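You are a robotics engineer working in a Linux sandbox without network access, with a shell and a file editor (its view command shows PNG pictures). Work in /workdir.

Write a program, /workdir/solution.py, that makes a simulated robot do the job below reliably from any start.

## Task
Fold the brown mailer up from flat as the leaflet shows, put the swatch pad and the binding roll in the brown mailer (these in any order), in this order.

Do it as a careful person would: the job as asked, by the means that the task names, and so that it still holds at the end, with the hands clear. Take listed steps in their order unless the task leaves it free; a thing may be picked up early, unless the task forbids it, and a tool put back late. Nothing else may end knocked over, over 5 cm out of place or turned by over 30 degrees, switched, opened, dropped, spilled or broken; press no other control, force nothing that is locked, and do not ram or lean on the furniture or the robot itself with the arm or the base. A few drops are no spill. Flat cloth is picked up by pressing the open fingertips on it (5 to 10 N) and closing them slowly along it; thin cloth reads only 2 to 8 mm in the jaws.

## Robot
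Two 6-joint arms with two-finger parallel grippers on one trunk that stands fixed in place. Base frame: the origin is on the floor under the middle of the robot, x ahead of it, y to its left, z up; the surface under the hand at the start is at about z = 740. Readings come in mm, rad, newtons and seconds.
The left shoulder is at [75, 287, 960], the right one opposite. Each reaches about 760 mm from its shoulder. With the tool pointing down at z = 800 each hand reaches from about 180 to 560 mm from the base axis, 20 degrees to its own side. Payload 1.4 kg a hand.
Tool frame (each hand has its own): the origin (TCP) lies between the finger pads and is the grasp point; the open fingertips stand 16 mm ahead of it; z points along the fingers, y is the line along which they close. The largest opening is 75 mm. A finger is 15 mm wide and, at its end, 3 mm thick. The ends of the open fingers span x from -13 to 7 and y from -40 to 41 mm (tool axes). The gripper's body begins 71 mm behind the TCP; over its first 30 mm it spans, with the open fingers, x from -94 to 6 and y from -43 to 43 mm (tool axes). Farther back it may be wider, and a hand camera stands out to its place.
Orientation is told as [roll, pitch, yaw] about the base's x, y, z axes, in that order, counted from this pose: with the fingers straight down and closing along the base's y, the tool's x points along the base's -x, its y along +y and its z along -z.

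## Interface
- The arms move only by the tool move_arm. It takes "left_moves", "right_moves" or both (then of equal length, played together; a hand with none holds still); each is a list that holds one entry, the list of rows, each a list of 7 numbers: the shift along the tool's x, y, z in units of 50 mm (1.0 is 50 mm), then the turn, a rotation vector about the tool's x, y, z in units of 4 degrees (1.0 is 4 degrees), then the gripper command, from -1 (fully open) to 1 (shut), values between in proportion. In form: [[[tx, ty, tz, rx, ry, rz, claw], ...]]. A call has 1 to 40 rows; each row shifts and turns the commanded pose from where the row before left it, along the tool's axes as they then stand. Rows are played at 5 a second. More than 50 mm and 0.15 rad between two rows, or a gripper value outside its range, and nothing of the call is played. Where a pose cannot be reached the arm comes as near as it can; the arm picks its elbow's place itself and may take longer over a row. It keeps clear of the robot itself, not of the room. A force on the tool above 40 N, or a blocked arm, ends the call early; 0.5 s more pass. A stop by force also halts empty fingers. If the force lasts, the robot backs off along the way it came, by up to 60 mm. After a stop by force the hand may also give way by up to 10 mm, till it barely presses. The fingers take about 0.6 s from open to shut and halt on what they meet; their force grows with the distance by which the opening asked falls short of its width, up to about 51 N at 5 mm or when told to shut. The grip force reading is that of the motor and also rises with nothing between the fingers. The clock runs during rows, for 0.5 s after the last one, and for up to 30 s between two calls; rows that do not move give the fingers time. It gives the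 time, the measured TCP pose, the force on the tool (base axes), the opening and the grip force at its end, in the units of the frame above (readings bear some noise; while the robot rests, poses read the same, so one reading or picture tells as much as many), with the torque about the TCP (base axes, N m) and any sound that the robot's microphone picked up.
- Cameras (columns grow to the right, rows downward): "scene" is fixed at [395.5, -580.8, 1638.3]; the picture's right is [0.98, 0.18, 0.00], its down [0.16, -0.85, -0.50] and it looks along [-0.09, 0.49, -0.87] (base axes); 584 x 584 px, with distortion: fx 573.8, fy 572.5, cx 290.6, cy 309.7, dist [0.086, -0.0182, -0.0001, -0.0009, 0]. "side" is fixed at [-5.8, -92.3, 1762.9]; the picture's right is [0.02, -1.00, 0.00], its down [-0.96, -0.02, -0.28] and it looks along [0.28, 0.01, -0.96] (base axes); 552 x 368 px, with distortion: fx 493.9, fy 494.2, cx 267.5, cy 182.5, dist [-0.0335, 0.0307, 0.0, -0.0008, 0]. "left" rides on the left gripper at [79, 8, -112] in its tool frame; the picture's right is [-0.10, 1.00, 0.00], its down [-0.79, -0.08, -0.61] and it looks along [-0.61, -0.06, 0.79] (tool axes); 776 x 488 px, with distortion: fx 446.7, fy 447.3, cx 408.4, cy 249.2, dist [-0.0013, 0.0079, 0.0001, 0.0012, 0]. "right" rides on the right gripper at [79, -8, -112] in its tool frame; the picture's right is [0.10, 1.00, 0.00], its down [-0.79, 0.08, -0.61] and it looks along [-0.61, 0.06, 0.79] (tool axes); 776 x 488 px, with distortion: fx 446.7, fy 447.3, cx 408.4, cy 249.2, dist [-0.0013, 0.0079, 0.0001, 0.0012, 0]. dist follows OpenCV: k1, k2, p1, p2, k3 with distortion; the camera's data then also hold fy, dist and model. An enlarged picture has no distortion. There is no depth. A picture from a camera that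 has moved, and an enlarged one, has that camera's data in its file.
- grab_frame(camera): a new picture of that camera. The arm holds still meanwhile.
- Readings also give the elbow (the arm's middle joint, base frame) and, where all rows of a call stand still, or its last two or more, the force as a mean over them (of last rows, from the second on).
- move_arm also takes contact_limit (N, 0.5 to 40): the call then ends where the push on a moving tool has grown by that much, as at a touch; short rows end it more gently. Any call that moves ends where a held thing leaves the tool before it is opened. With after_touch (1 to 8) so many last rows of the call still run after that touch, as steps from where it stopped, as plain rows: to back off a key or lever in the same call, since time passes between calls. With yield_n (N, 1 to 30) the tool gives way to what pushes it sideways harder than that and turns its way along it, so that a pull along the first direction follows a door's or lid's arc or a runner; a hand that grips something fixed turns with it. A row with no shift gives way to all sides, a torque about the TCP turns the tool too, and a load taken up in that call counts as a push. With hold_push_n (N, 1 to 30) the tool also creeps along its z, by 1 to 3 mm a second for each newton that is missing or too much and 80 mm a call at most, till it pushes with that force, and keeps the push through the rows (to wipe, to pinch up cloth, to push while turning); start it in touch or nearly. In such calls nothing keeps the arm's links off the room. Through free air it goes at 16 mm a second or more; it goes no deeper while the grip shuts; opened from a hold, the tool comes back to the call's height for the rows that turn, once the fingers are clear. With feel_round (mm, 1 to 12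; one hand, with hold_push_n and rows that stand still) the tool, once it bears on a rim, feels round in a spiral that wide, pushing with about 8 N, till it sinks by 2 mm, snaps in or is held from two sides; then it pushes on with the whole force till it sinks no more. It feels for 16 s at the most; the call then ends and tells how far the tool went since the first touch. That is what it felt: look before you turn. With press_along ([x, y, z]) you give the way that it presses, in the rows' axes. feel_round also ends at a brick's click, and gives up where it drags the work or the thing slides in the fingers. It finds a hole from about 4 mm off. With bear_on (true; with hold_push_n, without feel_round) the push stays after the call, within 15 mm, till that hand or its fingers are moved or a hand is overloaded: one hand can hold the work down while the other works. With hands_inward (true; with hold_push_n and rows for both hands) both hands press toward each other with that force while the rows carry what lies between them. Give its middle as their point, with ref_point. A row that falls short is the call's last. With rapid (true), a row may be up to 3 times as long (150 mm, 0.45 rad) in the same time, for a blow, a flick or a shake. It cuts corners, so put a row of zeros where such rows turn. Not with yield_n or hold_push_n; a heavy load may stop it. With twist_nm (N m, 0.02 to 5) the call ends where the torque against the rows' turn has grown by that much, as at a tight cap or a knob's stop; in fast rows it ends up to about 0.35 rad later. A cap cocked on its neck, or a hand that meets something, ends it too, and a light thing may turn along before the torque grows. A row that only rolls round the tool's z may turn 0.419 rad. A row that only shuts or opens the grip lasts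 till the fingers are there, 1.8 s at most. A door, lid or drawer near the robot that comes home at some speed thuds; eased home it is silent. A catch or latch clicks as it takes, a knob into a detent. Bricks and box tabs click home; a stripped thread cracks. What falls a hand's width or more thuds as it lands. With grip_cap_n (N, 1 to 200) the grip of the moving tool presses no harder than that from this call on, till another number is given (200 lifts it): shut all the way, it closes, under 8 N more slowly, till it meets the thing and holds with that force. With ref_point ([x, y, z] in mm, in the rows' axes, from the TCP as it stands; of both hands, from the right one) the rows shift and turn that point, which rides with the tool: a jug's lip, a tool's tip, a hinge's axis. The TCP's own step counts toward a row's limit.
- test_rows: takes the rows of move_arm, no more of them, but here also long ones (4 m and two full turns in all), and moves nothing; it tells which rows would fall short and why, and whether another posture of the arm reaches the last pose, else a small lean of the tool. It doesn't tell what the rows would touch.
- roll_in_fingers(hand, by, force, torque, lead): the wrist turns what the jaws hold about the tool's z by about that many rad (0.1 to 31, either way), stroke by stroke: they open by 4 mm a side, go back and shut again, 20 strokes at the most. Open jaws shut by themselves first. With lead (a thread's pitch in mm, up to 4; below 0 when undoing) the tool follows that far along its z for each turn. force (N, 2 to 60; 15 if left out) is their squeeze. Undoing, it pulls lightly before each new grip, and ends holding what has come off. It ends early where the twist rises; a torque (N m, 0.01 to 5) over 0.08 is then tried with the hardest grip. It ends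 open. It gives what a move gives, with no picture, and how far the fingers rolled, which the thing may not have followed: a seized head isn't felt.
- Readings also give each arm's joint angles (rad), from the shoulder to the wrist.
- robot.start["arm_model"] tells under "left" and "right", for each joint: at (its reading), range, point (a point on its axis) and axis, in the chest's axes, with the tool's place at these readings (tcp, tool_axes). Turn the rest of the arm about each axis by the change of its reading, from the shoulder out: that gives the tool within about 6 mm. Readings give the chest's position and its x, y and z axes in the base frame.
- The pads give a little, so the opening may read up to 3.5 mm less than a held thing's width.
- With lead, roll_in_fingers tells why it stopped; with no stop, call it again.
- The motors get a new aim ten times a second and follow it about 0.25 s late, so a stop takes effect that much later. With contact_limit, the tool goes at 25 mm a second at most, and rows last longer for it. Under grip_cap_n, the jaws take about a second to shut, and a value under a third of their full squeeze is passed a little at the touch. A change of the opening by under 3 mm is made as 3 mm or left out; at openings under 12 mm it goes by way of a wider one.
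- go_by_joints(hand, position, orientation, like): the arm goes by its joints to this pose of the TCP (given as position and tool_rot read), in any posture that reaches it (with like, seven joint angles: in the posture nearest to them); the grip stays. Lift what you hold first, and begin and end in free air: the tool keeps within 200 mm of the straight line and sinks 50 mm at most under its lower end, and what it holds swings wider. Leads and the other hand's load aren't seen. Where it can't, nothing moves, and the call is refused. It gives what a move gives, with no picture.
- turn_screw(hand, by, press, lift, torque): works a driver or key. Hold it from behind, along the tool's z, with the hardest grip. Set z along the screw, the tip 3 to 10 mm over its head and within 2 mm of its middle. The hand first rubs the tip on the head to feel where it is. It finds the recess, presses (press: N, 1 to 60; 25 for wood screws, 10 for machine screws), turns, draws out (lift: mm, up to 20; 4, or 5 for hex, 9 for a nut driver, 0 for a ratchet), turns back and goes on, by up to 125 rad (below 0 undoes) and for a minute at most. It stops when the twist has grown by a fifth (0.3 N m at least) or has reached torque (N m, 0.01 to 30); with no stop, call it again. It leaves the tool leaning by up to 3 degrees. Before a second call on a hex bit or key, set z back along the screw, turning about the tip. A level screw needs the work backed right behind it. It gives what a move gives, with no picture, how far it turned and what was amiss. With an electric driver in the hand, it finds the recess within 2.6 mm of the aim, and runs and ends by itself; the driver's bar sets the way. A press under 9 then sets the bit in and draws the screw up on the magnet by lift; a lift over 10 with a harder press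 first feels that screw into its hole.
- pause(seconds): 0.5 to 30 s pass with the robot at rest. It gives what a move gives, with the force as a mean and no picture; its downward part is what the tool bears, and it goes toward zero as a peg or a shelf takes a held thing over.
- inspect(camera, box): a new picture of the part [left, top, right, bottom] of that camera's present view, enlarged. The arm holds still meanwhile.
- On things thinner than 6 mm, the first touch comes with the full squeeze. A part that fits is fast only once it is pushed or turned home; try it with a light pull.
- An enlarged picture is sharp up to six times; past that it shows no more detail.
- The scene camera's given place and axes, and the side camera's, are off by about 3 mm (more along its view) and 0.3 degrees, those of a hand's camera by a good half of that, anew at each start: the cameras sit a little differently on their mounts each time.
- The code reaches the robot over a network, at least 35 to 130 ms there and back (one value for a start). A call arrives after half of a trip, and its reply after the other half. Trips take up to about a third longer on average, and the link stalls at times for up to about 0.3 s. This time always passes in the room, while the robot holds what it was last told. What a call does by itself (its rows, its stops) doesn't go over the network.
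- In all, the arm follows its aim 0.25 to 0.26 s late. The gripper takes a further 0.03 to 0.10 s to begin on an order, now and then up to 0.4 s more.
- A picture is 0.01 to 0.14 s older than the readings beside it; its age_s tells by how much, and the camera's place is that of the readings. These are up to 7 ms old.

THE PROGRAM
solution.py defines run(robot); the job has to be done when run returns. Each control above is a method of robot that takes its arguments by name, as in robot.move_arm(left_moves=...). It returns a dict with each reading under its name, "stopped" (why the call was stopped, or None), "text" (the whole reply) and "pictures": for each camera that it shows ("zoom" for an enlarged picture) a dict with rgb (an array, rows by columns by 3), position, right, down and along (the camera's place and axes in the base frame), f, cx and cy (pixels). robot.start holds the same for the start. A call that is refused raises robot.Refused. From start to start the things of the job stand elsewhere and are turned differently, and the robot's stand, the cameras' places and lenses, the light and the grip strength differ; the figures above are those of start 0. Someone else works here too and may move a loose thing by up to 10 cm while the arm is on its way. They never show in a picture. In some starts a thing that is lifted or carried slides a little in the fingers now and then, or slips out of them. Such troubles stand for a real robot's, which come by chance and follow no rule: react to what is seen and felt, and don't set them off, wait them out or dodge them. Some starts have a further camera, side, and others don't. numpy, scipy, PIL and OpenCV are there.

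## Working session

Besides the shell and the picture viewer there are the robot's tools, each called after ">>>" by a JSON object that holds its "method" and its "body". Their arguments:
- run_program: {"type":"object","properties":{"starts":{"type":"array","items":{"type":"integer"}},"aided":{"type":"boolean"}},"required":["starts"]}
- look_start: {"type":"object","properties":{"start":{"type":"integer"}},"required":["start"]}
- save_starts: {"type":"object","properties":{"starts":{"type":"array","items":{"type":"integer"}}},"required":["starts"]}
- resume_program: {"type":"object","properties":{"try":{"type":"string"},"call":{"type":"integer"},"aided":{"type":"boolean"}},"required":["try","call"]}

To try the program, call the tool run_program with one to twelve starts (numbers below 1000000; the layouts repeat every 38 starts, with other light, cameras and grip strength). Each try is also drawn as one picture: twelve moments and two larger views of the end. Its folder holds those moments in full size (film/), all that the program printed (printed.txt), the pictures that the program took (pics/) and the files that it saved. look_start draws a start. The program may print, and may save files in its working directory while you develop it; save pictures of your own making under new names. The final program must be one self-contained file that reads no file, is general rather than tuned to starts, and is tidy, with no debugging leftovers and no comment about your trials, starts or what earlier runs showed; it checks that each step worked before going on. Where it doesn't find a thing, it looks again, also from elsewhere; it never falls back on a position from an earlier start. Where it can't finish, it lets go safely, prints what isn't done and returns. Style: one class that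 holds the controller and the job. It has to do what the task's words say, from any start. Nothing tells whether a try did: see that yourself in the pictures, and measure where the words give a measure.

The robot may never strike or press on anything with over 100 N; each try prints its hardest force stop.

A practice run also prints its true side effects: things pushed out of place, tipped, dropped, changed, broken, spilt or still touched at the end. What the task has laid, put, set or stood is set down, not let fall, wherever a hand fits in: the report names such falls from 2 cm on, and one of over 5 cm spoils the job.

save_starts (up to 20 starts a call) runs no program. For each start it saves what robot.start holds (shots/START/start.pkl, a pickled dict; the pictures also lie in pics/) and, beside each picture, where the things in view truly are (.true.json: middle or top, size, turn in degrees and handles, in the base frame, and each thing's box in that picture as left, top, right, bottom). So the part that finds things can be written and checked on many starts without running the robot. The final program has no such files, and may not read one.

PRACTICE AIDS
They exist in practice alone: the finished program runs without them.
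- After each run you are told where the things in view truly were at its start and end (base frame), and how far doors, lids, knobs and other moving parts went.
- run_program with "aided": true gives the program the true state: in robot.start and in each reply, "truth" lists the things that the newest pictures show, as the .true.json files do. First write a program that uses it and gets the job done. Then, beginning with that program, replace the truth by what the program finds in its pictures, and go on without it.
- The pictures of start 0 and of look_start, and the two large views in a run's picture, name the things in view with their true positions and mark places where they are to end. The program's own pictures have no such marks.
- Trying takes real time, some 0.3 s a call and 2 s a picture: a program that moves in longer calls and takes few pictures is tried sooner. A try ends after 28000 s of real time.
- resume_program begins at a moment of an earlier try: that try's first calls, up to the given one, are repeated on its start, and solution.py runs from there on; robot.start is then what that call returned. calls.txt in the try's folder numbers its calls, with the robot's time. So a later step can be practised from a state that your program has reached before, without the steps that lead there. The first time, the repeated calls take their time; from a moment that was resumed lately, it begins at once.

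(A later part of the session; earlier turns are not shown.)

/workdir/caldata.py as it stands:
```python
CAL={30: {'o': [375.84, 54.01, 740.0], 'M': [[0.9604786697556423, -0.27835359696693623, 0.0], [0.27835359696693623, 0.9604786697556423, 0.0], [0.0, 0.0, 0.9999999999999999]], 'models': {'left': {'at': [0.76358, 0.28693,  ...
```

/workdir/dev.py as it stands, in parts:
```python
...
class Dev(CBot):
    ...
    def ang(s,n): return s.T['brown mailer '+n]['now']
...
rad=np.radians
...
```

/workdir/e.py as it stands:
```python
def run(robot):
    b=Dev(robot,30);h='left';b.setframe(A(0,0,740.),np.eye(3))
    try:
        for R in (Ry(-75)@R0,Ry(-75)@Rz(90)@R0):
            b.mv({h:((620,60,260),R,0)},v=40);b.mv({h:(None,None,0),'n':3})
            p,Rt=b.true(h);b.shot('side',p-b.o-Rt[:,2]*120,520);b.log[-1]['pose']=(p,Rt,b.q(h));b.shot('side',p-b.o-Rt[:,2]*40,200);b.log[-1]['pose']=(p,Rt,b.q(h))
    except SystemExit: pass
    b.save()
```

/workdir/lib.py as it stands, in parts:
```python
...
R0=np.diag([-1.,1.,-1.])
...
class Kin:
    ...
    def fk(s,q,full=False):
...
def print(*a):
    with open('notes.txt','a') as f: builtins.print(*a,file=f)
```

View /workdir/v/a.png

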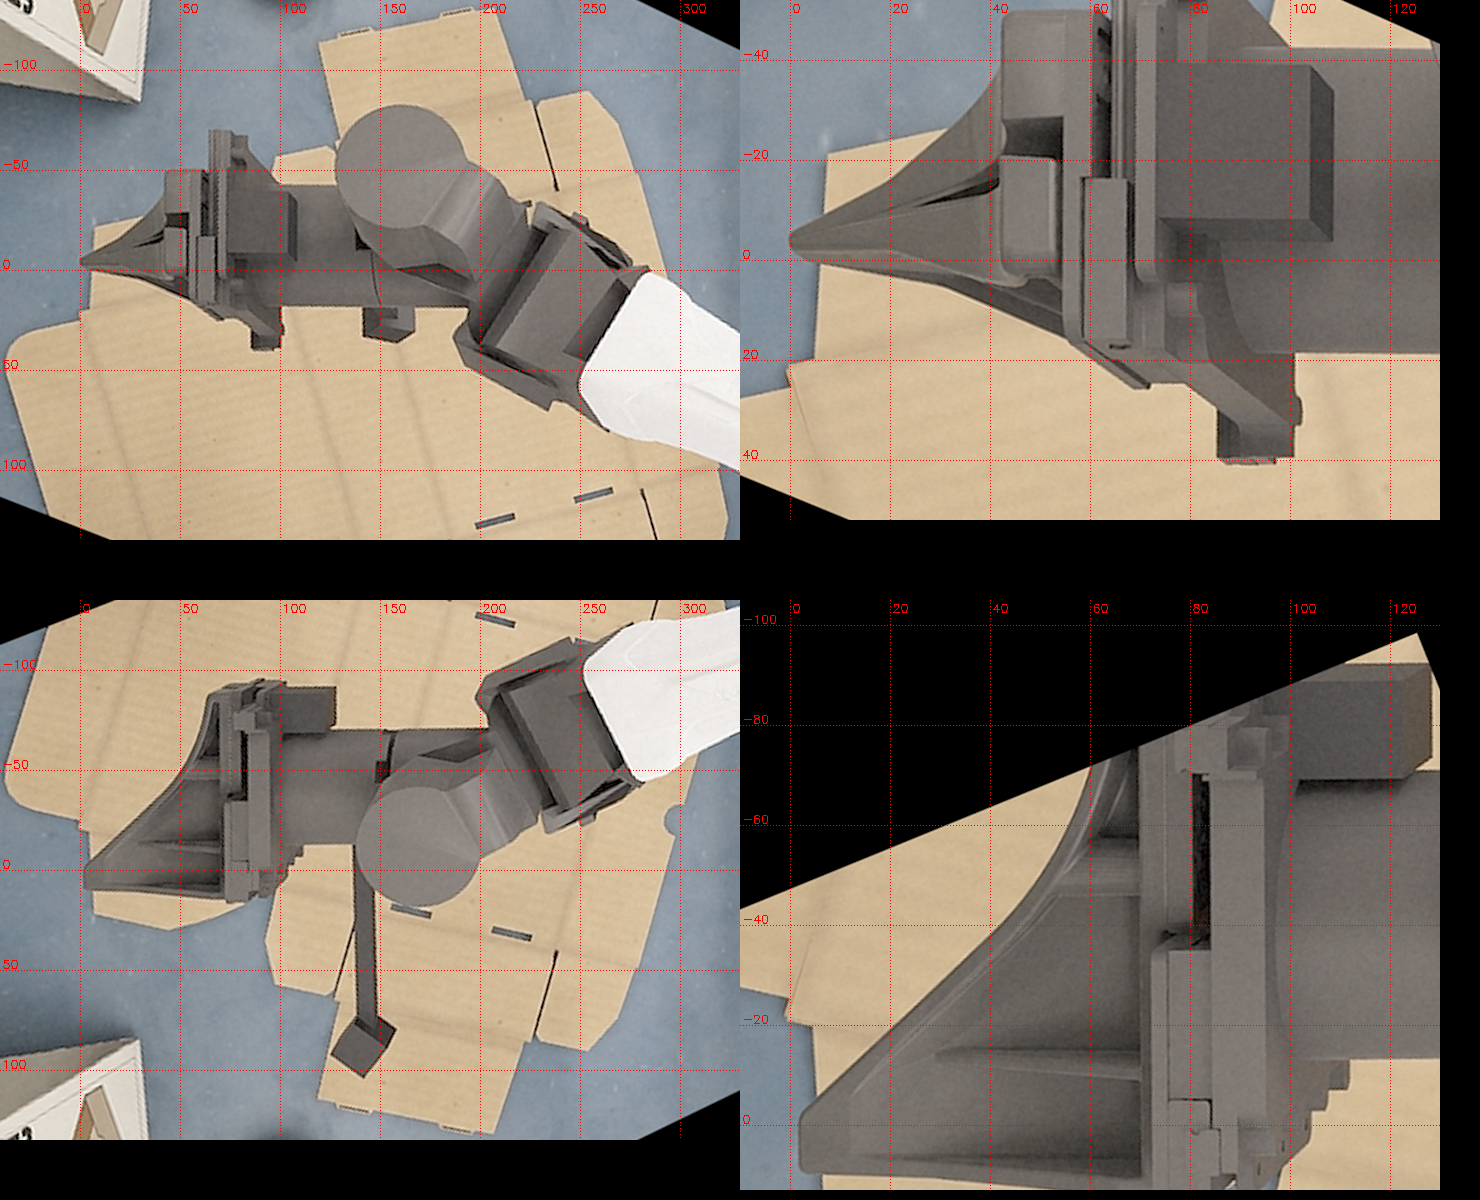

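```bash
cd /workdir && cat > geo.py <<'E'
import numpy as np, cv2, pickle
from scipy.spatial import cKDTree
from scipy.spatial.transform import Rotation as Rot
np.set_printoptions(precision=1,suppress=True,linewidth=200)
A=lambda *a: np.array(a,float)
Z=A(0,0,1);R0=np.diag([-1.,1.,-1.]);MIR=np.diag([1.,-1,1]);rad=np.radians
def rv(v): return cv2.Rodrigues(np.asarray(v,float))[0]
def Rx(d): return rv([rad(d),0,0])
def Ry(d): return rv([0,rad(d),0])
def Rz(d): return rv([0,0,rad(d)])
def tool(yaw,roll=0,lean=0): return Rz(yaw)@Rx(-roll)@Ry(-lean)@R0
LO=A(-2.58,-1.53,.035,-1.535,.035,-2.059);HI=A(3.0,2.05,3.05,1.535,3.1,2.059)
def ik(side,p,R):
    """p (n,3), R (n,3,3) -> q (n,6), margin (n,), arm points (n,4,3)"""
    W=p-R@A(43.8,0,166.4)-A(60,300*side,960);az=np.arctan2(W[:,1],W[:,0]);e=np.stack([np.cos(az),np.sin(az),0*az],1);t=np.stack([-e[:,1],e[:,0],0*az],1)
    a=R[:,:,2];q5=np.arcsin(np.clip((a*t).sum(1),-1,1));phi=np.arctan2(-a[:,2],(a*e).sum(1))
    f=e*np.cos(phi)[:,None]-Z*np.sin(phi)[:,None];up=np.cross(f,t)
    q6=np.arctan2(-(R[:,:,1]*up).sum(1),-(R[:,:,0]*up).sum(1))
    J4=W-74*f;r=(J4*e).sum(1)-20;z=J4[:,2];D=np.hypot(r,z);L1,L2=264,252.2
    g=np.arccos(np.clip((D*D-L1*L1-L2*L2)/(2*L1*L2),-1,1));q3=g+0.2408
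    q2=np.arctan2(r,z)-np.arctan2(L2*np.sin(g),L1+L2*np.cos(g));q4=q2+q3-np.pi/2-phi
    q=np.stack([-az,q2,q3,q4,q5+np.pi/2,q6],1)
    m=np.minimum(np.minimum(q-LO,HI-q).min(1)*200,L1+L2-D)
    o=A(60,300*side,960);el=e*(20+L1*np.sin(q2))[:,None]+Z*(L1*np.cos(q2))[:,None]
    return q,m,np.stack([W+25*up,J4,(2*J4+el)/3,(J4+2*el)/3,el],1)+o
ARM_R=A(45,42,38,38,48)
def spheres(w):
    S=[]
    for s,r in ((2,1.6),(9,2.2),(18,3),(30,4.5),(44,7),(60,10)):
        for x in np.linspace(6-r,-6-s+1.4*r,3+int(s>15)+int(s>40)):
            S+=[(x,k*(w/2+r),16-s,r) for k in(1,-1)]
    S+=[(x,k*(w/2+11),16-77,12) for x in(-80,-55,-30,-4) for k in(1,-1)]
    S+=[(x,y,16-90,13) for x in(-81,-56,-30,-4) for y in(-35,-12,12,35)]
    S+=[(-80,0,16-113,19)]+[(-44,0,16-s,30) for s in(115,145,180)]+[(86,0,16-140,24)]+[(x,0,16-142,12) for x in(0,25,50)]
    return np.array(S)
def panels():
    P={'base':(None,None,None,[(-64,-103.3),(64,-103.3),(64,103.3),(-64,103.3)]),
       'F':('base',(-64,0),(0,1),[(-122,-101.4),(-64,-101.4),(-64,101.4),(-122,101.4)]),
       'B':('base',(64,0),(0,-1),[(64,-101.4),(122,-101.4),(122,101.4),(64,101.4)]),
       'lid':('B',(122,0),(0,-1),[(122,-93),(247,-93),(247,93),(122,93)]),
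       'tk':('lid',(247,0),(0,-1),[(247,-88),(278,-88),(295.5,-77),(299,-65),(299,65),(295.5,77),(278,88),(247,88)])}
    for s,n in((1,'L'),(-1,'R')):
        def add(k,par,v,poly): P[n+k]=(par,(0,s*v),(s,0),[(a,s*b) for a,b in poly])
        ear=[(67,100),(120,100),(117.7,135),(104,161),(70,161),(67,157)]
        add('fe','F',100,[(-a,b) for a,b in ear]);add('be','B',100,ear)
        add('w','lid',92,[(126,92),(129,104),(138,117),(155,129.5),(178,142),(223,142),(240,92)])
        add('O','base',103.3,[(-65.4,103.3),(65.4,103.3),(65.4,161.3),(-65.4,161.3)])
        add('T',n+'O',161.3,[(-65.4,161.3),(65.4,161.3),(62,168),(-62,168)])
        add('I',n+'T',168,[(-62,168),(62,168),(58.7,225),(-58.7,225)])
    return P
PAN=panels()
def fold(ang):
    T={}
    for n,(par,h,ax,_) in PAN.items():
        if par is None: T[n]=np.eye(3),np.zeros(3);continue
        R=rv(A(*ax,0)*rad(ang.get(n,0)));c=A(*h,1.4);Rp,tp=T[par];T[n]=Rp@R,tp+Rp@(c-R@c)
    return T
def inside(poly,P):
    a=np.array(poly,float);b=np.roll(a,-1,0);c=(b-a)[:,0]*(P[...,None,1]-a[:,1])-(b-a)[:,1]*(P[...,None,0]-a[:,0])
    return (c>=0).all(-1)|(c<=0).all(-1)
def cloud(poly,st=5):
    a=np.array(poly,float);g=np.stack(np.meshgrid(*[np.arange(l,h,st) for l,h in zip(a.min(0),a.max(0))]),-1).reshape(-1,2)
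    e=[np.linspace(p,q,int(np.linalg.norm(p-q)/3)+2) for p,q in zip(a,np.roll(a,-1,0))]
    P=np.vstack([g[inside(poly,g)]]+e);return np.c_[P,np.full(len(P),1.4)]
CL={n:cloud(p[3]) for n,p in PAN.items()}
_trees={}
def tree(ang,skip=()):
    key=(tuple(sorted((k,round(v)) for k,v in ang.items())),tuple(skip))
    if key not in _trees:
        T=fold(ang);ns=[n for n in PAN if n not in skip];_trees[key]=cKDTree(np.vstack([CL[n]@T[n][0].T+T[n][1] for n in ns])),sum(([n]*len(CL[n]) for n in ns),[])
    return _trees[key]
def finger_pts(w=0):
    s=np.arange(0,66,1.);t=np.interp(s,[0,10,25,45,65],[2.5,4,7,14,22])+w/2
    return np.vstack([np.c_[x+0*s,k*t,16-s] for x in(5.5,-6-s) for k in(1,-1)])
FP=finger_pts()
def touch(names,ang,uv,R):
    """tip position at which the shut fingers bear on the outer face of the panels, the tip over flat point uv"""
    Rp,tp=fold(ang)[names[0]];P=(FP-A(0,0,16))@(Rp.T@R).T+A(*uv,0);ins=np.any([inside(PAN[n][3],P) for n in names],0)
    return Rp@A(*uv,-P[ins,2].max())+tp
def WP(p,R,ang,g=0,ref=(0,0,16),skip=()): return dict(p=A(*p)-R@A(*ref),R=R,g=g,ang=dict(ang),skip=tuple(skip))
def mirror(w):
    sw=lambda k:{'L':'R','R':'L'}.get(k[0],k[0])+k[1:]
    return dict(p=MIR@w['p'],R=MIR@w['R']@MIR,g=w['g'],ang={sw(k):v for k,v in w['ang'].items()},skip=tuple(sw(k) for k in w['skip']))
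def body(side,W,pose):
    M=Rz(pose[2]);o=A(pose[0],pose[1],740);p=np.array([w['p'] for w in W]);R=np.array([w['R'] for w in W])
    q,m,arm=ik(side,p@M.T+o,M@R);S=np.array([spheres_c(w['g']) for w in W])
    C=np.concatenate([p[:,None]+np.einsum('nij,nkj->nki',R,S[...,:3]),(arm-o)@M],1);r=np.r_[S[0,:,3],ARM_R]
    Cw=C@M.T+o;d=np.stack([Cw[...,0]-130,abs(Cw[...,2]-860)-30],-1);slab=(np.where((d>0).any(-1),np.linalg.norm(np.maximum(d,0),axis=-1),d.max(-1))-r).min(1)
    return dict(q=q,m=m,C=C,r=r,slab=slab)
_sp={}
def spheres_c(g):
    g=round(g)
    if g not in _sp:_sp[g]=spheres(g)
    return _sp[g]
def card_clear(W,b,near=28,who=False):
    """clearance to the card and table; the fingers may touch the panels in skip, and the table near the tip"""
    out=[];nm=[];nf=len(spheres_c(0))-32;tipz=16-spheres_c(0)[:,2]
    for w,C in zip(W,b['C']):
        t,names=tree(w['ang']);d,i=t.query(C);d=d-b['r']-1.4
        if w['skip']:
            t2,n2=tree(w['ang'],w['skip']);d2,i2=t2.query(C[:nf]);d[:nf]=d2-b['r'][:nf]-1.4
        d[:nf]+=5
        tb=C[:,2]-b['r'];tb[:nf]+=np.maximum(0,22-tipz[:nf]*.35)
        k=d.argmin();out.append(min(d[k],tb.min()));nm.append((n2[i2[k]] if w['skip'] and k<nf else names[i[k]],int(k)) if d[k]<tb.min() else ('table',int(tb.argmin())))
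    return (np.array(out),nm) if who else np.array(out)
def pair(a,b):
    d=np.linalg.norm(a['C'][:,:,None]-b['C'][:,None],axis=-1)-a['r'][:,None]-b['r'][None]
    return d.min((1,2))
if __name__=='__main__':
    exec(open('lib.py').read().split('import builtins')[0]);exec(open('caldata.py').read())
    for h,s in(('left',1),('right',-1)):
        K=Kin(CAL[30]['models'][h])
        for q in (A(.3,.8,1.5,.5,1.2,.7),A(-.5,1.1,1.,-.3,2,-1.2)):
            p,R=K.fk(q);print(q,np.round(ik(s,p[None],R[None])[0]-q,3).tolist())
E
python3 geo.py
```

```text
[0.3 0.8 1.5 0.5 1.2 0.7] [[0.0, -0.001, 0.002, -0.999, 0.0, 0.0]]
[-0.5  1.1  1.  -0.3  2.  -1.2] [[-0.0, -0.001, 0.003, 0.602, -0.0, -0.0]]
[0.3 0.8 1.5 0.5 1.2 0.7] [[-0.6, -0.0, 0.001, -0.999, 0.741, -1.4]]
[-0.5  1.1  1.  -0.3  2.  -1.2] [[1.0, -0.0, 0.001, 0.601, -0.858, 2.4]]
```

```bash
cd /workdir && sed -i 's/q4=q2+q3-np.pi\/2-phi/q4=phi-q2-q3+np.pi\/2/' geo.py && cat > cho.py <<'E'
from geo import *
from scipy.optimize import differential_evolution as DE
POSES=[(x,y,a) for x,y in((375,50),(425,-20),(375,160),(375,280),(440,130),(440,262)) for a in(3,17)]
def lerp(a,b,f): return A(*a)+(A(*b)-A(*a))*np.clip(f,0,1)
LID=('B','lid','Lw','Lbe','tk')
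def sweep(x):
    W=[];a,b,c=x[0:3],x[3:6],x[6:9]
    for th in (14,30,50,70,90,110,130):
        R=tool(*lerp(a,b,(th-14)/56));W.append(WP(touch(LID,{'B':th},(x[9],x[10]),R),R,{'B':th},skip=('Lw',)))
    for f in(.33,.66,1):
        R=tool(*lerp(b,c,f));W.append(WP(touch(LID,{'B':130},lerp(x[9:11],(110,60),f),R),R,{'B':130},skip=LID))
    for th in(140,152):
        an={'B':th,'Lbe':-30,'Rbe':-30};W.append(WP(touch(LID,an,(110,60),R),R,an,skip=('B',)))
    return W
def hold(x,W): return [WP((x[0],x[1],2.8),tool(*x[2:5]),w['ang'],skip=('base',)) for w in W]
UP={'B':89,'Lbe':-35,'Rbe':-35}
def front(x):
    W=[];R=tool(-90,-x[0],x[1]);W.append(WP((-128,25,.5),R,UP,75,(0,-37.5,16),('F',)))
    W.append(WP((-64-58*.7,25,41),R,dict(UP,F=45),75,(0,-37.5,16),('F',)))
    for th in(25,50,75,100,125,152):
        an=dict(UP,F=th);R=tool(-90,-np.interp(th,[25,100],[x[2],x[3]]),x[1])
        if th>140: an.update(Lfe=-30,Rfe=-30)
        W.append(WP(touch(('F',),an,(-108,x[4]),R),R,an,skip=('F',)))
    return W
UP2=dict(UP,F=89,Lfe=-35,Rfe=-35)
def ear(k,x,base):
    W=[];n='L'+k+'e';su=-1 if k=='f' else 1
    for e in(-55,-20,15,50,85,120,156):
        an=dict(base,**{n:e});R=tool(*lerp(x[0:3],x[3:6],(e+55)/211));W.append(WP(touch((n,),an,(su*(64+x[6]),140),R),R,an,skip=(n,)))
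    return W
UP3=dict(UP2,Lfe=92,Lbe=92,Rfe=92,Rbe=92)
def chain(x):
    W=[];l=x[0];u=x[1];sk=('LI','LT','LO')
    def w(p,roll,g,k,O,T,I): W.append(WP((u,*p),tool(0,roll,l),dict(UP3,LO=O,LT=T,LI=I),g,(0,k*g/2,16),sk))
    w((232,.5),20,75,1,0,0,0);w((205,44),20,75,1,0,10,35);w((222,2),40,75,1,0,0,12)
    w((160,85),35,70,1,45,8,18);w((100,90),30,60,1,85,8,18);w((80,75),30,50,1,90,45,18);w((66,66),30,50,1,90,70,18);w((66,66),0,0,1,90,70,18)
    w((66,66),0,62,-1,90,70,18);w((68,32),0,46,-1,90,98,40);w((80,12),0,32,-1,90,98,65);w((96,10),0,9,-1,90,70,110)
    return W
def score(side,W,poses=POSES,H=None):
    """per pose: (ik margin, slab, card, other hand)"""
    out=[];cc=None
    for P in poses:
        b=body(side,W,P);c=card_clear(W,b).min() if cc is None or P[2]>10 else cc;cc=c
        o=[b['m'].min(),b['slab'].min(),c]
        if H is not None: o.append(pair(b,body(-side,H,P)).min())
        out.append(o)
    return np.array(out)
def opt(f,bounds,it=25,pop=8,seed=0):
    r=DE(lambda x:-f(x),bounds,maxiter=it,popsize=pop,seed=seed,polish=False,tol=0);return np.round(r.x),-r.fun
soft=lambda s,cap=(30,25,15,30):(lambda m:m.min()+.05*m.mean())(np.minimum(s-np.array(cap[:s.shape[1]]),0))
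E
cat > t12.py <<'E'
from cho import *
import time;t=time.time()
W=[WP((49,112,2.8),tool(-90,-r),{'B':b},72,(0,-36,16),('LO','B','Lbe','Lw','lid','base')) for r,b in((0,0),(25,38))];print('S',score(1,W).min(0))
x,v=opt(lambda x:soft(score(1,sweep(x),POSES[::1])),[(0,70),(45,62),(-20,20),(-30,50),(30,62),(-20,30),(-100,30),(-10,40),(-15,30),(175,200),(116,122)],12,5)
print('sweep',x,v,time.time()-t);W=sweep(x);print(score(1,W).T);print(card_clear(W,body(1,W,POSES[0]),who=True))
E
python3 t12.py
```

```text
S [ 24.3 180.7  23.6]
sweep [ 40.  54.   3.  18.  51.  13. -65.  -0.  17. 176. 122.] -8.281116496383971 63.14377284049988
[[ 91.7  34.7  81.2  81.3 130.3  69.4  64.1 121.4  79.6 100.9  22.5  84.7]
 [ 74.9  40.  124.4  89.1  74.9  40.   74.9  40.  139.3 103.9 139.3 103.9]
 [  7.    7.    7.    7.    7.    7.    7.    7.    7.    7.    7.    7. ]]
(array([ 7. , 15.3, 13.6, 13.4, 13.9, 17.4, 24.1, 26.8, 32.3, 16. , 10.5, 11.5]), [('table', 71), ('Lw', 55), ('Lw', 55), ('Lw', 55), ('Lw', 55), ('Lw', 55), ('Lw', 55), ('Lw', 54), ('Lw', 76), ('lid', 68), ('lid', 7), ('lid', 1)])
```

```bash
cd /workdir; ls -la | head -80; wc -l *.py; cat b.sh; cat n.sh
```

```text
total 1184
drwxr-xr-x  7 agent agent    4096 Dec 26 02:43 .
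drwxr-xr-x 22 root  root     4096 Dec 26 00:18 ..
-rw-r--r--  1 agent agent      62 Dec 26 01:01 b.sh
-rw-r--r--  1 agent agent    4094 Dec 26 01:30 cal.py
-rw-r--r--  1 agent agent    4178 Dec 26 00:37 caldata.py
-rw-r--r--  1 agent agent    2764 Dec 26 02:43 cho.py
-rw-r--r--  1 agent agent    6125 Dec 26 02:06 dev.py
-rw-r--r--  1 agent agent     418 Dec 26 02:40 e.py
-rw-r--r--  1 agent agent 1022729 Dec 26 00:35 fits.pkl
-rw-r--r--  1 agent agent    6852 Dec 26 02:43 geo.py
-rw-r--r--  1 agent agent    5852 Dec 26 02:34 layouts.pkl
-rw-r--r--  1 agent agent    6876 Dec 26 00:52 lib.py
-rwxr-xr-x  1 agent agent      44 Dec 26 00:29 mk.sh
-rw-r--r--  1 agent agent    1038 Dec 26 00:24 mont.py
-rwxr-xr-x  1 agent agent     146 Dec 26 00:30 n.sh
drwxr-xr-x  2 agent agent    4096 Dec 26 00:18 pics
drwxr-xr-x 59 agent agent    4096 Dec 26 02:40 runs
-rw-r--r--  1 agent agent    1053 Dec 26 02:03 sh.py
drwxr-xr-x 40 agent agent    4096 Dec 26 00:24 shots
-rw-r--r--  1 agent agent   25474 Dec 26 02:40 solution.py
drwxr-xr-x  3 agent agent    4096 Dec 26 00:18 start0
-rw-r--r--  1 agent agent     924 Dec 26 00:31 t1.py
-rw-r--r--  1 agent agent     837 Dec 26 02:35 t10.py
-rw-r--r--  1 agent agent    1169 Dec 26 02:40 t11.py
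-rw-r--r--  1 agent agent     461 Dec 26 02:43 t12.py
-rw-r--r--  1 agent agent     921 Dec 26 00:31 t2.py
-rw-r--r--  1 agent agent    1145 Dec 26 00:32 t3.py
-rw-r--r--  1 agent agent    1745 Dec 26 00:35 t4.py
-rw-r--r--  1 agent agent    2396 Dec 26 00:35 t5.py
-rw-r--r--  1 agent agent    1750 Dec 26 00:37 t6.py
-rw-r--r--  1 agent agent     748 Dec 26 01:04 t7.py
-rw-r--r--  1 agent agent    1014 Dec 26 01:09 t8.py
-rw-r--r--  1 agent agent     926 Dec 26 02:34 t9.py
-rw-r--r--  1 agent agent    1051 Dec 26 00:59 top.py
drwxr-xr-x  2 agent agent    4096 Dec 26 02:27 v
-rw-r--r--  1 agent agent    3783 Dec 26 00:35 vis.py
   75 cal.py
    1 caldata.py
   50 cho.py
   96 dev.py
    8 e.py
  114 geo.py
  139 lib.py
   18 mont.py
   16 sh.py
  378 solution.py
   19 t1.py
   23 t10.py
   17 t11.py
    5 t12.py
   17 t2.py
   21 t3.py
   27 t4.py
   35 t5.py
   22 t6.py
   17 t7.py
   20 t8.py
   12 t9.py
   18 top.py
   59 vis.py
 1207 total
cat lib.py vis.py cal.py caldata.py dev.py e.py > solution.py
#!/bin/bash
d=$(ls -d /workdir/runs/* | sort -V | tail -1); [ -n "$1" ] && d=$(ls -d /workdir/runs/$1_*); echo $d; cut -c1-${W:-250} $d/notes.txt
```

```bash
cd /workdir; cat geo.py; cat cho.py; cat t12.py
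```

```text
import numpy as np, cv2, pickle
from scipy.spatial import cKDTree
from scipy.spatial.transform import Rotation as Rot
np.set_printoptions(precision=1,suppress=True,linewidth=200)
A=lambda *a: np.array(a,float)
Z=A(0,0,1);R0=np.diag([-1.,1.,-1.]);MIR=np.diag([1.,-1,1]);rad=np.radians
def rv(v): return cv2.Rodrigues(np.asarray(v,float))[0]
def Rx(d): return rv([rad(d),0,0])
def Ry(d): return rv([0,rad(d),0])
def Rz(d): return rv([0,0,rad(d)])
def tool(yaw,roll=0,lean=0): return Rz(yaw)@Rx(-roll)@Ry(-lean)@R0
LO=A(-2.58,-1.53,.035,-1.535,.035,-2.059);HI=A(3.0,2.05,3.05,1.535,3.1,2.059)
def ik(side,p,R):
    """p (n,3), R (n,3,3) -> q (n,6), margin (n,), arm points (n,4,3)"""
    W=p-R@A(43.8,0,166.4)-A(60,300*side,960);az=np.arctan2(W[:,1],W[:,0]);e=np.stack([np.cos(az),np.sin(az),0*az],1);t=np.stack([-e[:,1],e[:,0],0*az],1)
    a=R[:,:,2];q5=np.arcsin(np.clip((a*t).sum(1),-1,1));phi=np.arctan2(-a[:,2],(a*e).sum(1))
    f=e*np.cos(phi)[:,None]-Z*np.sin(phi)[:,None];up=np.cross(f,t)
    q6=np.arctan2(-(R[:,:,1]*up).sum(1),-(R[:,:,0]*up).sum(1))
    J4=W-74*f;r=(J4*e).sum(1)-20;z=J4[:,2];D=np.hypot(r,z);L1,L2=264,252.2
    g=np.arccos(np.clip((D*D-L1*L1-L2*L2)/(2*L1*L2),-1,1));q3=g+0.2408
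    q2=np.arctan2(r,z)-np.arctan2(L2*np.sin(g),L1+L2*np.cos(g));q4=phi-q2-q3+np.pi/2
    q=np.stack([-az,q2,q3,q4,q5+np.pi/2,q6],1)
    m=np.minimum(np.minimum(q-LO,HI-q).min(1)*200,L1+L2-D)
    o=A(60,300*side,960);el=e*(20+L1*np.sin(q2))[:,None]+Z*(L1*np.cos(q2))[:,None]
    return q,m,np.stack([W+25*up,J4,(2*J4+el)/3,(J4+2*el)/3,el],1)+o
ARM_R=A(45,42,38,38,48)
def spheres(w):
    S=[]
    for s,r in ((2,1.6),(9,2.2),(18,3),(30,4.5),(44,7),(60,10)):
        for x in np.linspace(6-r,-6-s+1.4*r,3+int(s>15)+int(s>40)):
            S+=[(x,k*(w/2+r),16-s,r) for k in(1,-1)]
    S+=[(x,k*(w/2+11),16-77,12) for x in(-80,-55,-30,-4) for k in(1,-1)]
    S+=[(x,y,16-90,13) for x in(-81,-56,-30,-4) for y in(-35,-12,12,35)]
    S+=[(-80,0,16-113,19)]+[(-44,0,16-s,30) for s in(115,145,180)]+[(86,0,16-140,24)]+[(x,0,16-142,12) for x in(0,25,50)]
    return np.array(S)
def panels():
    P={'base':(None,None,None,[(-64,-103.3),(64,-103.3),(64,103.3),(-64,103.3)]),
       'F':('base',(-64,0),(0,1),[(-122,-101.4),(-64,-101.4),(-64,101.4),(-122,101.4)]),
       'B':('base',(64,0),(0,-1),[(64,-101.4),(122,-101.4),(122,101.4),(64,101.4)]),
       'lid':('B',(122,0),(0,-1),[(122,-93),(247,-93),(247,93),(122,93)]),
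       'tk':('lid',(247,0),(0,-1),[(247,-88),(278,-88),(295.5,-77),(299,-65),(299,65),(295.5,77),(278,88),(247,88)])}
    for s,n in((1,'L'),(-1,'R')):
        def add(k,par,v,poly): P[n+k]=(par,(0,s*v),(s,0),[(a,s*b) for a,b in poly])
        ear=[(67,100),(120,100),(117.7,135),(104,161),(70,161),(67,157)]
        add('fe','F',100,[(-a,b) for a,b in ear]);add('be','B',100,ear)
        add('w','lid',92,[(126,92),(129,104),(138,117),(155,129.5),(178,142),(223,142),(240,92)])
        add('O','base',103.3,[(-65.4,103.3),(65.4,103.3),(65.4,161.3),(-65.4,161.3)])
        add('T',n+'O',161.3,[(-65.4,161.3),(65.4,161.3),(62,168),(-62,168)])
        add('I',n+'T',168,[(-62,168),(62,168),(58.7,225),(-58.7,225)])
    return P
PAN=panels()
def fold(ang):
    T={}
    for n,(par,h,ax,_) in PAN.items():
        if par is None: T[n]=np.eye(3),np.zeros(3);continue
        R=rv(A(*ax,0)*rad(ang.get(n,0)));c=A(*h,1.4);Rp,tp=T[par];T[n]=Rp@R,tp+Rp@(c-R@c)
    return T
def inside(poly,P):
    a=np.array(poly,float);b=np.roll(a,-1,0);c=(b-a)[:,0]*(P[...,None,1]-a[:,1])-(b-a)[:,1]*(P[...,None,0]-a[:,0])
    return (c>=0).all(-1)|(c<=0).all(-1)
def cloud(poly,st=5):
    a=np.array(poly,float);g=np.stack(np.meshgrid(*[np.arange(l,h,st) for l,h in zip(a.min(0),a.max(0))]),-1).reshape(-1,2)
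    e=[np.linspace(p,q,int(np.linalg.norm(p-q)/3)+2) for p,q in zip(a,np.roll(a,-1,0))]
    P=np.vstack([g[inside(poly,g)]]+e);return np.c_[P,np.full(len(P),1.4)]
CL={n:cloud(p[3]) for n,p in PAN.items()}
_trees={}
def tree(ang,skip=()):
    key=(tuple(sorted((k,round(v)) for k,v in ang.items())),tuple(skip))
    if key not in _trees:
        T=fold(ang);ns=[n for n in PAN if n not in skip];_trees[key]=cKDTree(np.vstack([CL[n]@T[n][0].T+T[n][1] for n in ns])),sum(([n]*len(CL[n]) for n in ns),[])
    return _trees[key]
def finger_pts(w=0):
    s=np.arange(0,66,1.);t=np.interp(s,[0,10,25,45,65],[2.5,4,7,14,22])+w/2
    return np.vstack([np.c_[x+0*s,k*t,16-s] for x in(5.5,-6-s) for k in(1,-1)])
FP=finger_pts()
def touch(names,ang,uv,R):
    """tip position at which the shut fingers bear on the outer face of the panels, the tip over flat point uv"""
    Rp,tp=fold(ang)[names[0]];P=(FP-A(0,0,16))@(Rp.T@R).T+A(*uv,0);ins=np.any([inside(PAN[n][3],P) for n in names],0)
    return Rp@A(*uv,-P[ins,2].max())+tp
def WP(p,R,ang,g=0,ref=(0,0,16),skip=()): return dict(p=A(*p)-R@A(*ref),R=R,g=g,ang=dict(ang),skip=tuple(skip))
def mirror(w):
    sw=lambda k:{'L':'R','R':'L'}.get(k[0],k[0])+k[1:]
    return dict(p=MIR@w['p'],R=MIR@w['R']@MIR,g=w['g'],ang={sw(k):v for k,v in w['ang'].items()},skip=tuple(sw(k) for k in w['skip']))
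def body(side,W,pose):
    M=Rz(pose[2]);o=A(pose[0],pose[1],740);p=np.array([w['p'] for w in W]);R=np.array([w['R'] for w in W])
    q,m,arm=ik(side,p@M.T+o,M@R);S=np.array([spheres_c(w['g']) for w in W])
    C=np.concatenate([p[:,None]+np.einsum('nij,nkj->nki',R,S[...,:3]),(arm-o)@M],1);r=np.r_[S[0,:,3],ARM_R]
    Cw=C@M.T+o;d=np.stack([Cw[...,0]-130,abs(Cw[...,2]-860)-30],-1);slab=(np.where((d>0).any(-1),np.linalg.norm(np.maximum(d,0),axis=-1),d.max(-1))-r).min(1)
    return dict(q=q,m=m,C=C,r=r,slab=slab)
_sp={}
def spheres_c(g):
    g=round(g)
    if g not in _sp:_sp[g]=spheres(g)
    return _sp[g]
def card_clear(W,b,near=28,who=False):
    """clearance to the card and table; the fingers may touch the panels in skip, and the table near the tip"""
    out=[];nm=[];nf=len(spheres_c(0))-32;tipz=16-spheres_c(0)[:,2]
    for w,C in zip(W,b['C']):
        t,names=tree(w['ang']);d,i=t.query(C);d=d-b['r']-1.4
        if w['skip']:
            t2,n2=tree(w['ang'],w['skip']);d2,i2=t2.query(C[:nf]);d[:nf]=d2-b['r'][:nf]-1.4
        d[:nf]+=5
        tb=C[:,2]-b['r'];tb[:nf]+=np.maximum(0,22-tipz[:nf]*.35)
        k=d.argmin();out.append(min(d[k],tb.min()));nm.append((n2[i2[k]] if w['skip'] and k<nf else names[i[k]],int(k)) if d[k]<tb.min() else ('table',int(tb.argmin())))
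    return (np.array(out),nm) if who else np.array(out)
def pair(a,b):
    d=np.linalg.norm(a['C'][:,:,None]-b['C'][:,None],axis=-1)-a['r'][:,None]-b['r'][None]
    return d.min((1,2))
if __name__=='__main__':
    exec(open('lib.py').read().split('import builtins')[0]);exec(open('caldata.py').read())
    for h,s in(('left',1),('right',-1)):
        K=Kin(CAL[30]['models'][h])
        for q in (A(.3,.8,1.5,.5,1.2,.7),A(-.5,1.1,1.,-.3,2,-1.2)):
            p,R=K.fk(q);print(q,np.round(ik(s,p[None],R[None])[0]-q,3).tolist())
from geo import *
from scipy.optimize import differential_evolution as DE
POSES=[(x,y,a) for x,y in((375,50),(425,-20),(375,160),(375,280),(440,130),(440,262)) for a in(3,17)]
def lerp(a,b,f): return A(*a)+(A(*b)-A(*a))*np.clip(f,0,1)
LID=('B','lid','Lw','Lbe','tk')
def sweep(x):
    W=[];a,b,c=x[0:3],x[3:6],x[6:9]
    for th in (14,30,50,70,90,110,130):
        R=tool(*lerp(a,b,(th-14)/56));W.append(WP(touch(LID,{'B':th},(x[9],x[10]),R),R,{'B':th},skip=('Lw',)))
    for f in(.33,.66,1):
        R=tool(*lerp(b,c,f));W.append(WP(touch(LID,{'B':130},lerp(x[9:11],(110,60),f),R),R,{'B':130},skip=LID))
    for th in(140,152):
        an={'B':th,'Lbe':-30,'Rbe':-30};W.append(WP(touch(LID,an,(110,60),R),R,an,skip=('B',)))
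    return W
def hold(x,W): return [WP((x[0],x[1],2.8),tool(*x[2:5]),w['ang'],skip=('base',)) for w in W]
UP={'B':89,'Lbe':-35,'Rbe':-35}
def front(x):
    W=[];R=tool(-90,-x[0],x[1]);W.append(WP((-128,25,.5),R,UP,75,(0,-37.5,16),('F',)))
    W.append(WP((-64-58*.7,25,41),R,dict(UP,F=45),75,(0,-37.5,16),('F',)))
    for th in(25,50,75,100,125,152):
        an=dict(UP,F=th);R=tool(-90,-np.interp(th,[25,100],[x[2],x[3]]),x[1])
        if th>140: an.update(Lfe=-30,Rfe=-30)
        W.append(WP(touch(('F',),an,(-108,x[4]),R),R,an,skip=('F',)))
    return W
UP2=dict(UP,F=89,Lfe=-35,Rfe=-35)
def ear(k,x,base):
    W=[];n='L'+k+'e';su=-1 if k=='f' else 1
    for e in(-55,-20,15,50,85,120,156):
        an=dict(base,**{n:e});R=tool(*lerp(x[0:3],x[3:6],(e+55)/211));W.append(WP(touch((n,),an,(su*(64+x[6]),140),R),R,an,skip=(n,)))
    return W
UP3=dict(UP2,Lfe=92,Lbe=92,Rfe=92,Rbe=92)
def chain(x):
    W=[];l=x[0];u=x[1];sk=('LI','LT','LO')
    def w(p,roll,g,k,O,T,I): W.append(WP((u,*p),tool(0,roll,l),dict(UP3,LO=O,LT=T,LI=I),g,(0,k*g/2,16),sk))
    w((232,.5),20,75,1,0,0,0);w((205,44),20,75,1,0,10,35);w((222,2),40,75,1,0,0,12)
    w((160,85),35,70,1,45,8,18);w((100,90),30,60,1,85,8,18);w((80,75),30,50,1,90,45,18);w((66,66),30,50,1,90,70,18);w((66,66),0,0,1,90,70,18)
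    w((66,66),0,62,-1,90,70,18);w((68,32),0,46,-1,90,98,40);w((80,12),0,32,-1,90,98,65);w((96,10),0,9,-1,90,70,110)
    return W
def score(side,W,poses=POSES,H=None):
    """per pose: (ik margin, slab, card, other hand)"""
    out=[];cc=None
    for P in poses:
        b=body(side,W,P);c=card_clear(W,b).min() if cc is None or P[2]>10 else cc;cc=c
        o=[b['m'].min(),b['slab'].min(),c]
        if H is not None: o.append(pair(b,body(-side,H,P)).min())
        out.append(o)
    return np.array(out)
def opt(f,bounds,it=25,pop=8,seed=0):
    r=DE(lambda x:-f(x),bounds,maxiter=it,popsize=pop,seed=seed,polish=False,tol=0);return np.round(r.x),-r.fun
soft=lambda s,cap=(30,25,15,30):(lambda m:m.min()+.05*m.mean())(np.minimum(s-np.array(cap[:s.shape[1]]),0))
from cho import *
import time;t=time.time()
W=[WP((49,112,2.8),tool(-90,-r),{'B':b},72,(0,-36,16),('LO','B','Lbe','Lw','lid','base')) for r,b in((0,0),(25,38))];print('S',score(1,W).min(0))
x,v=opt(lambda x:soft(score(1,sweep(x),POSES[::1])),[(0,70),(45,62),(-20,20),(-30,50),(30,62),(-20,30),(-100,30),(-10,40),(-15,30),(175,200),(116,122)],12,5)
print('sweep',x,v,time.time()-t);W=sweep(x);print(score(1,W).T);print(card_clear(W,body(1,W,POSES[0]),who=True))
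```

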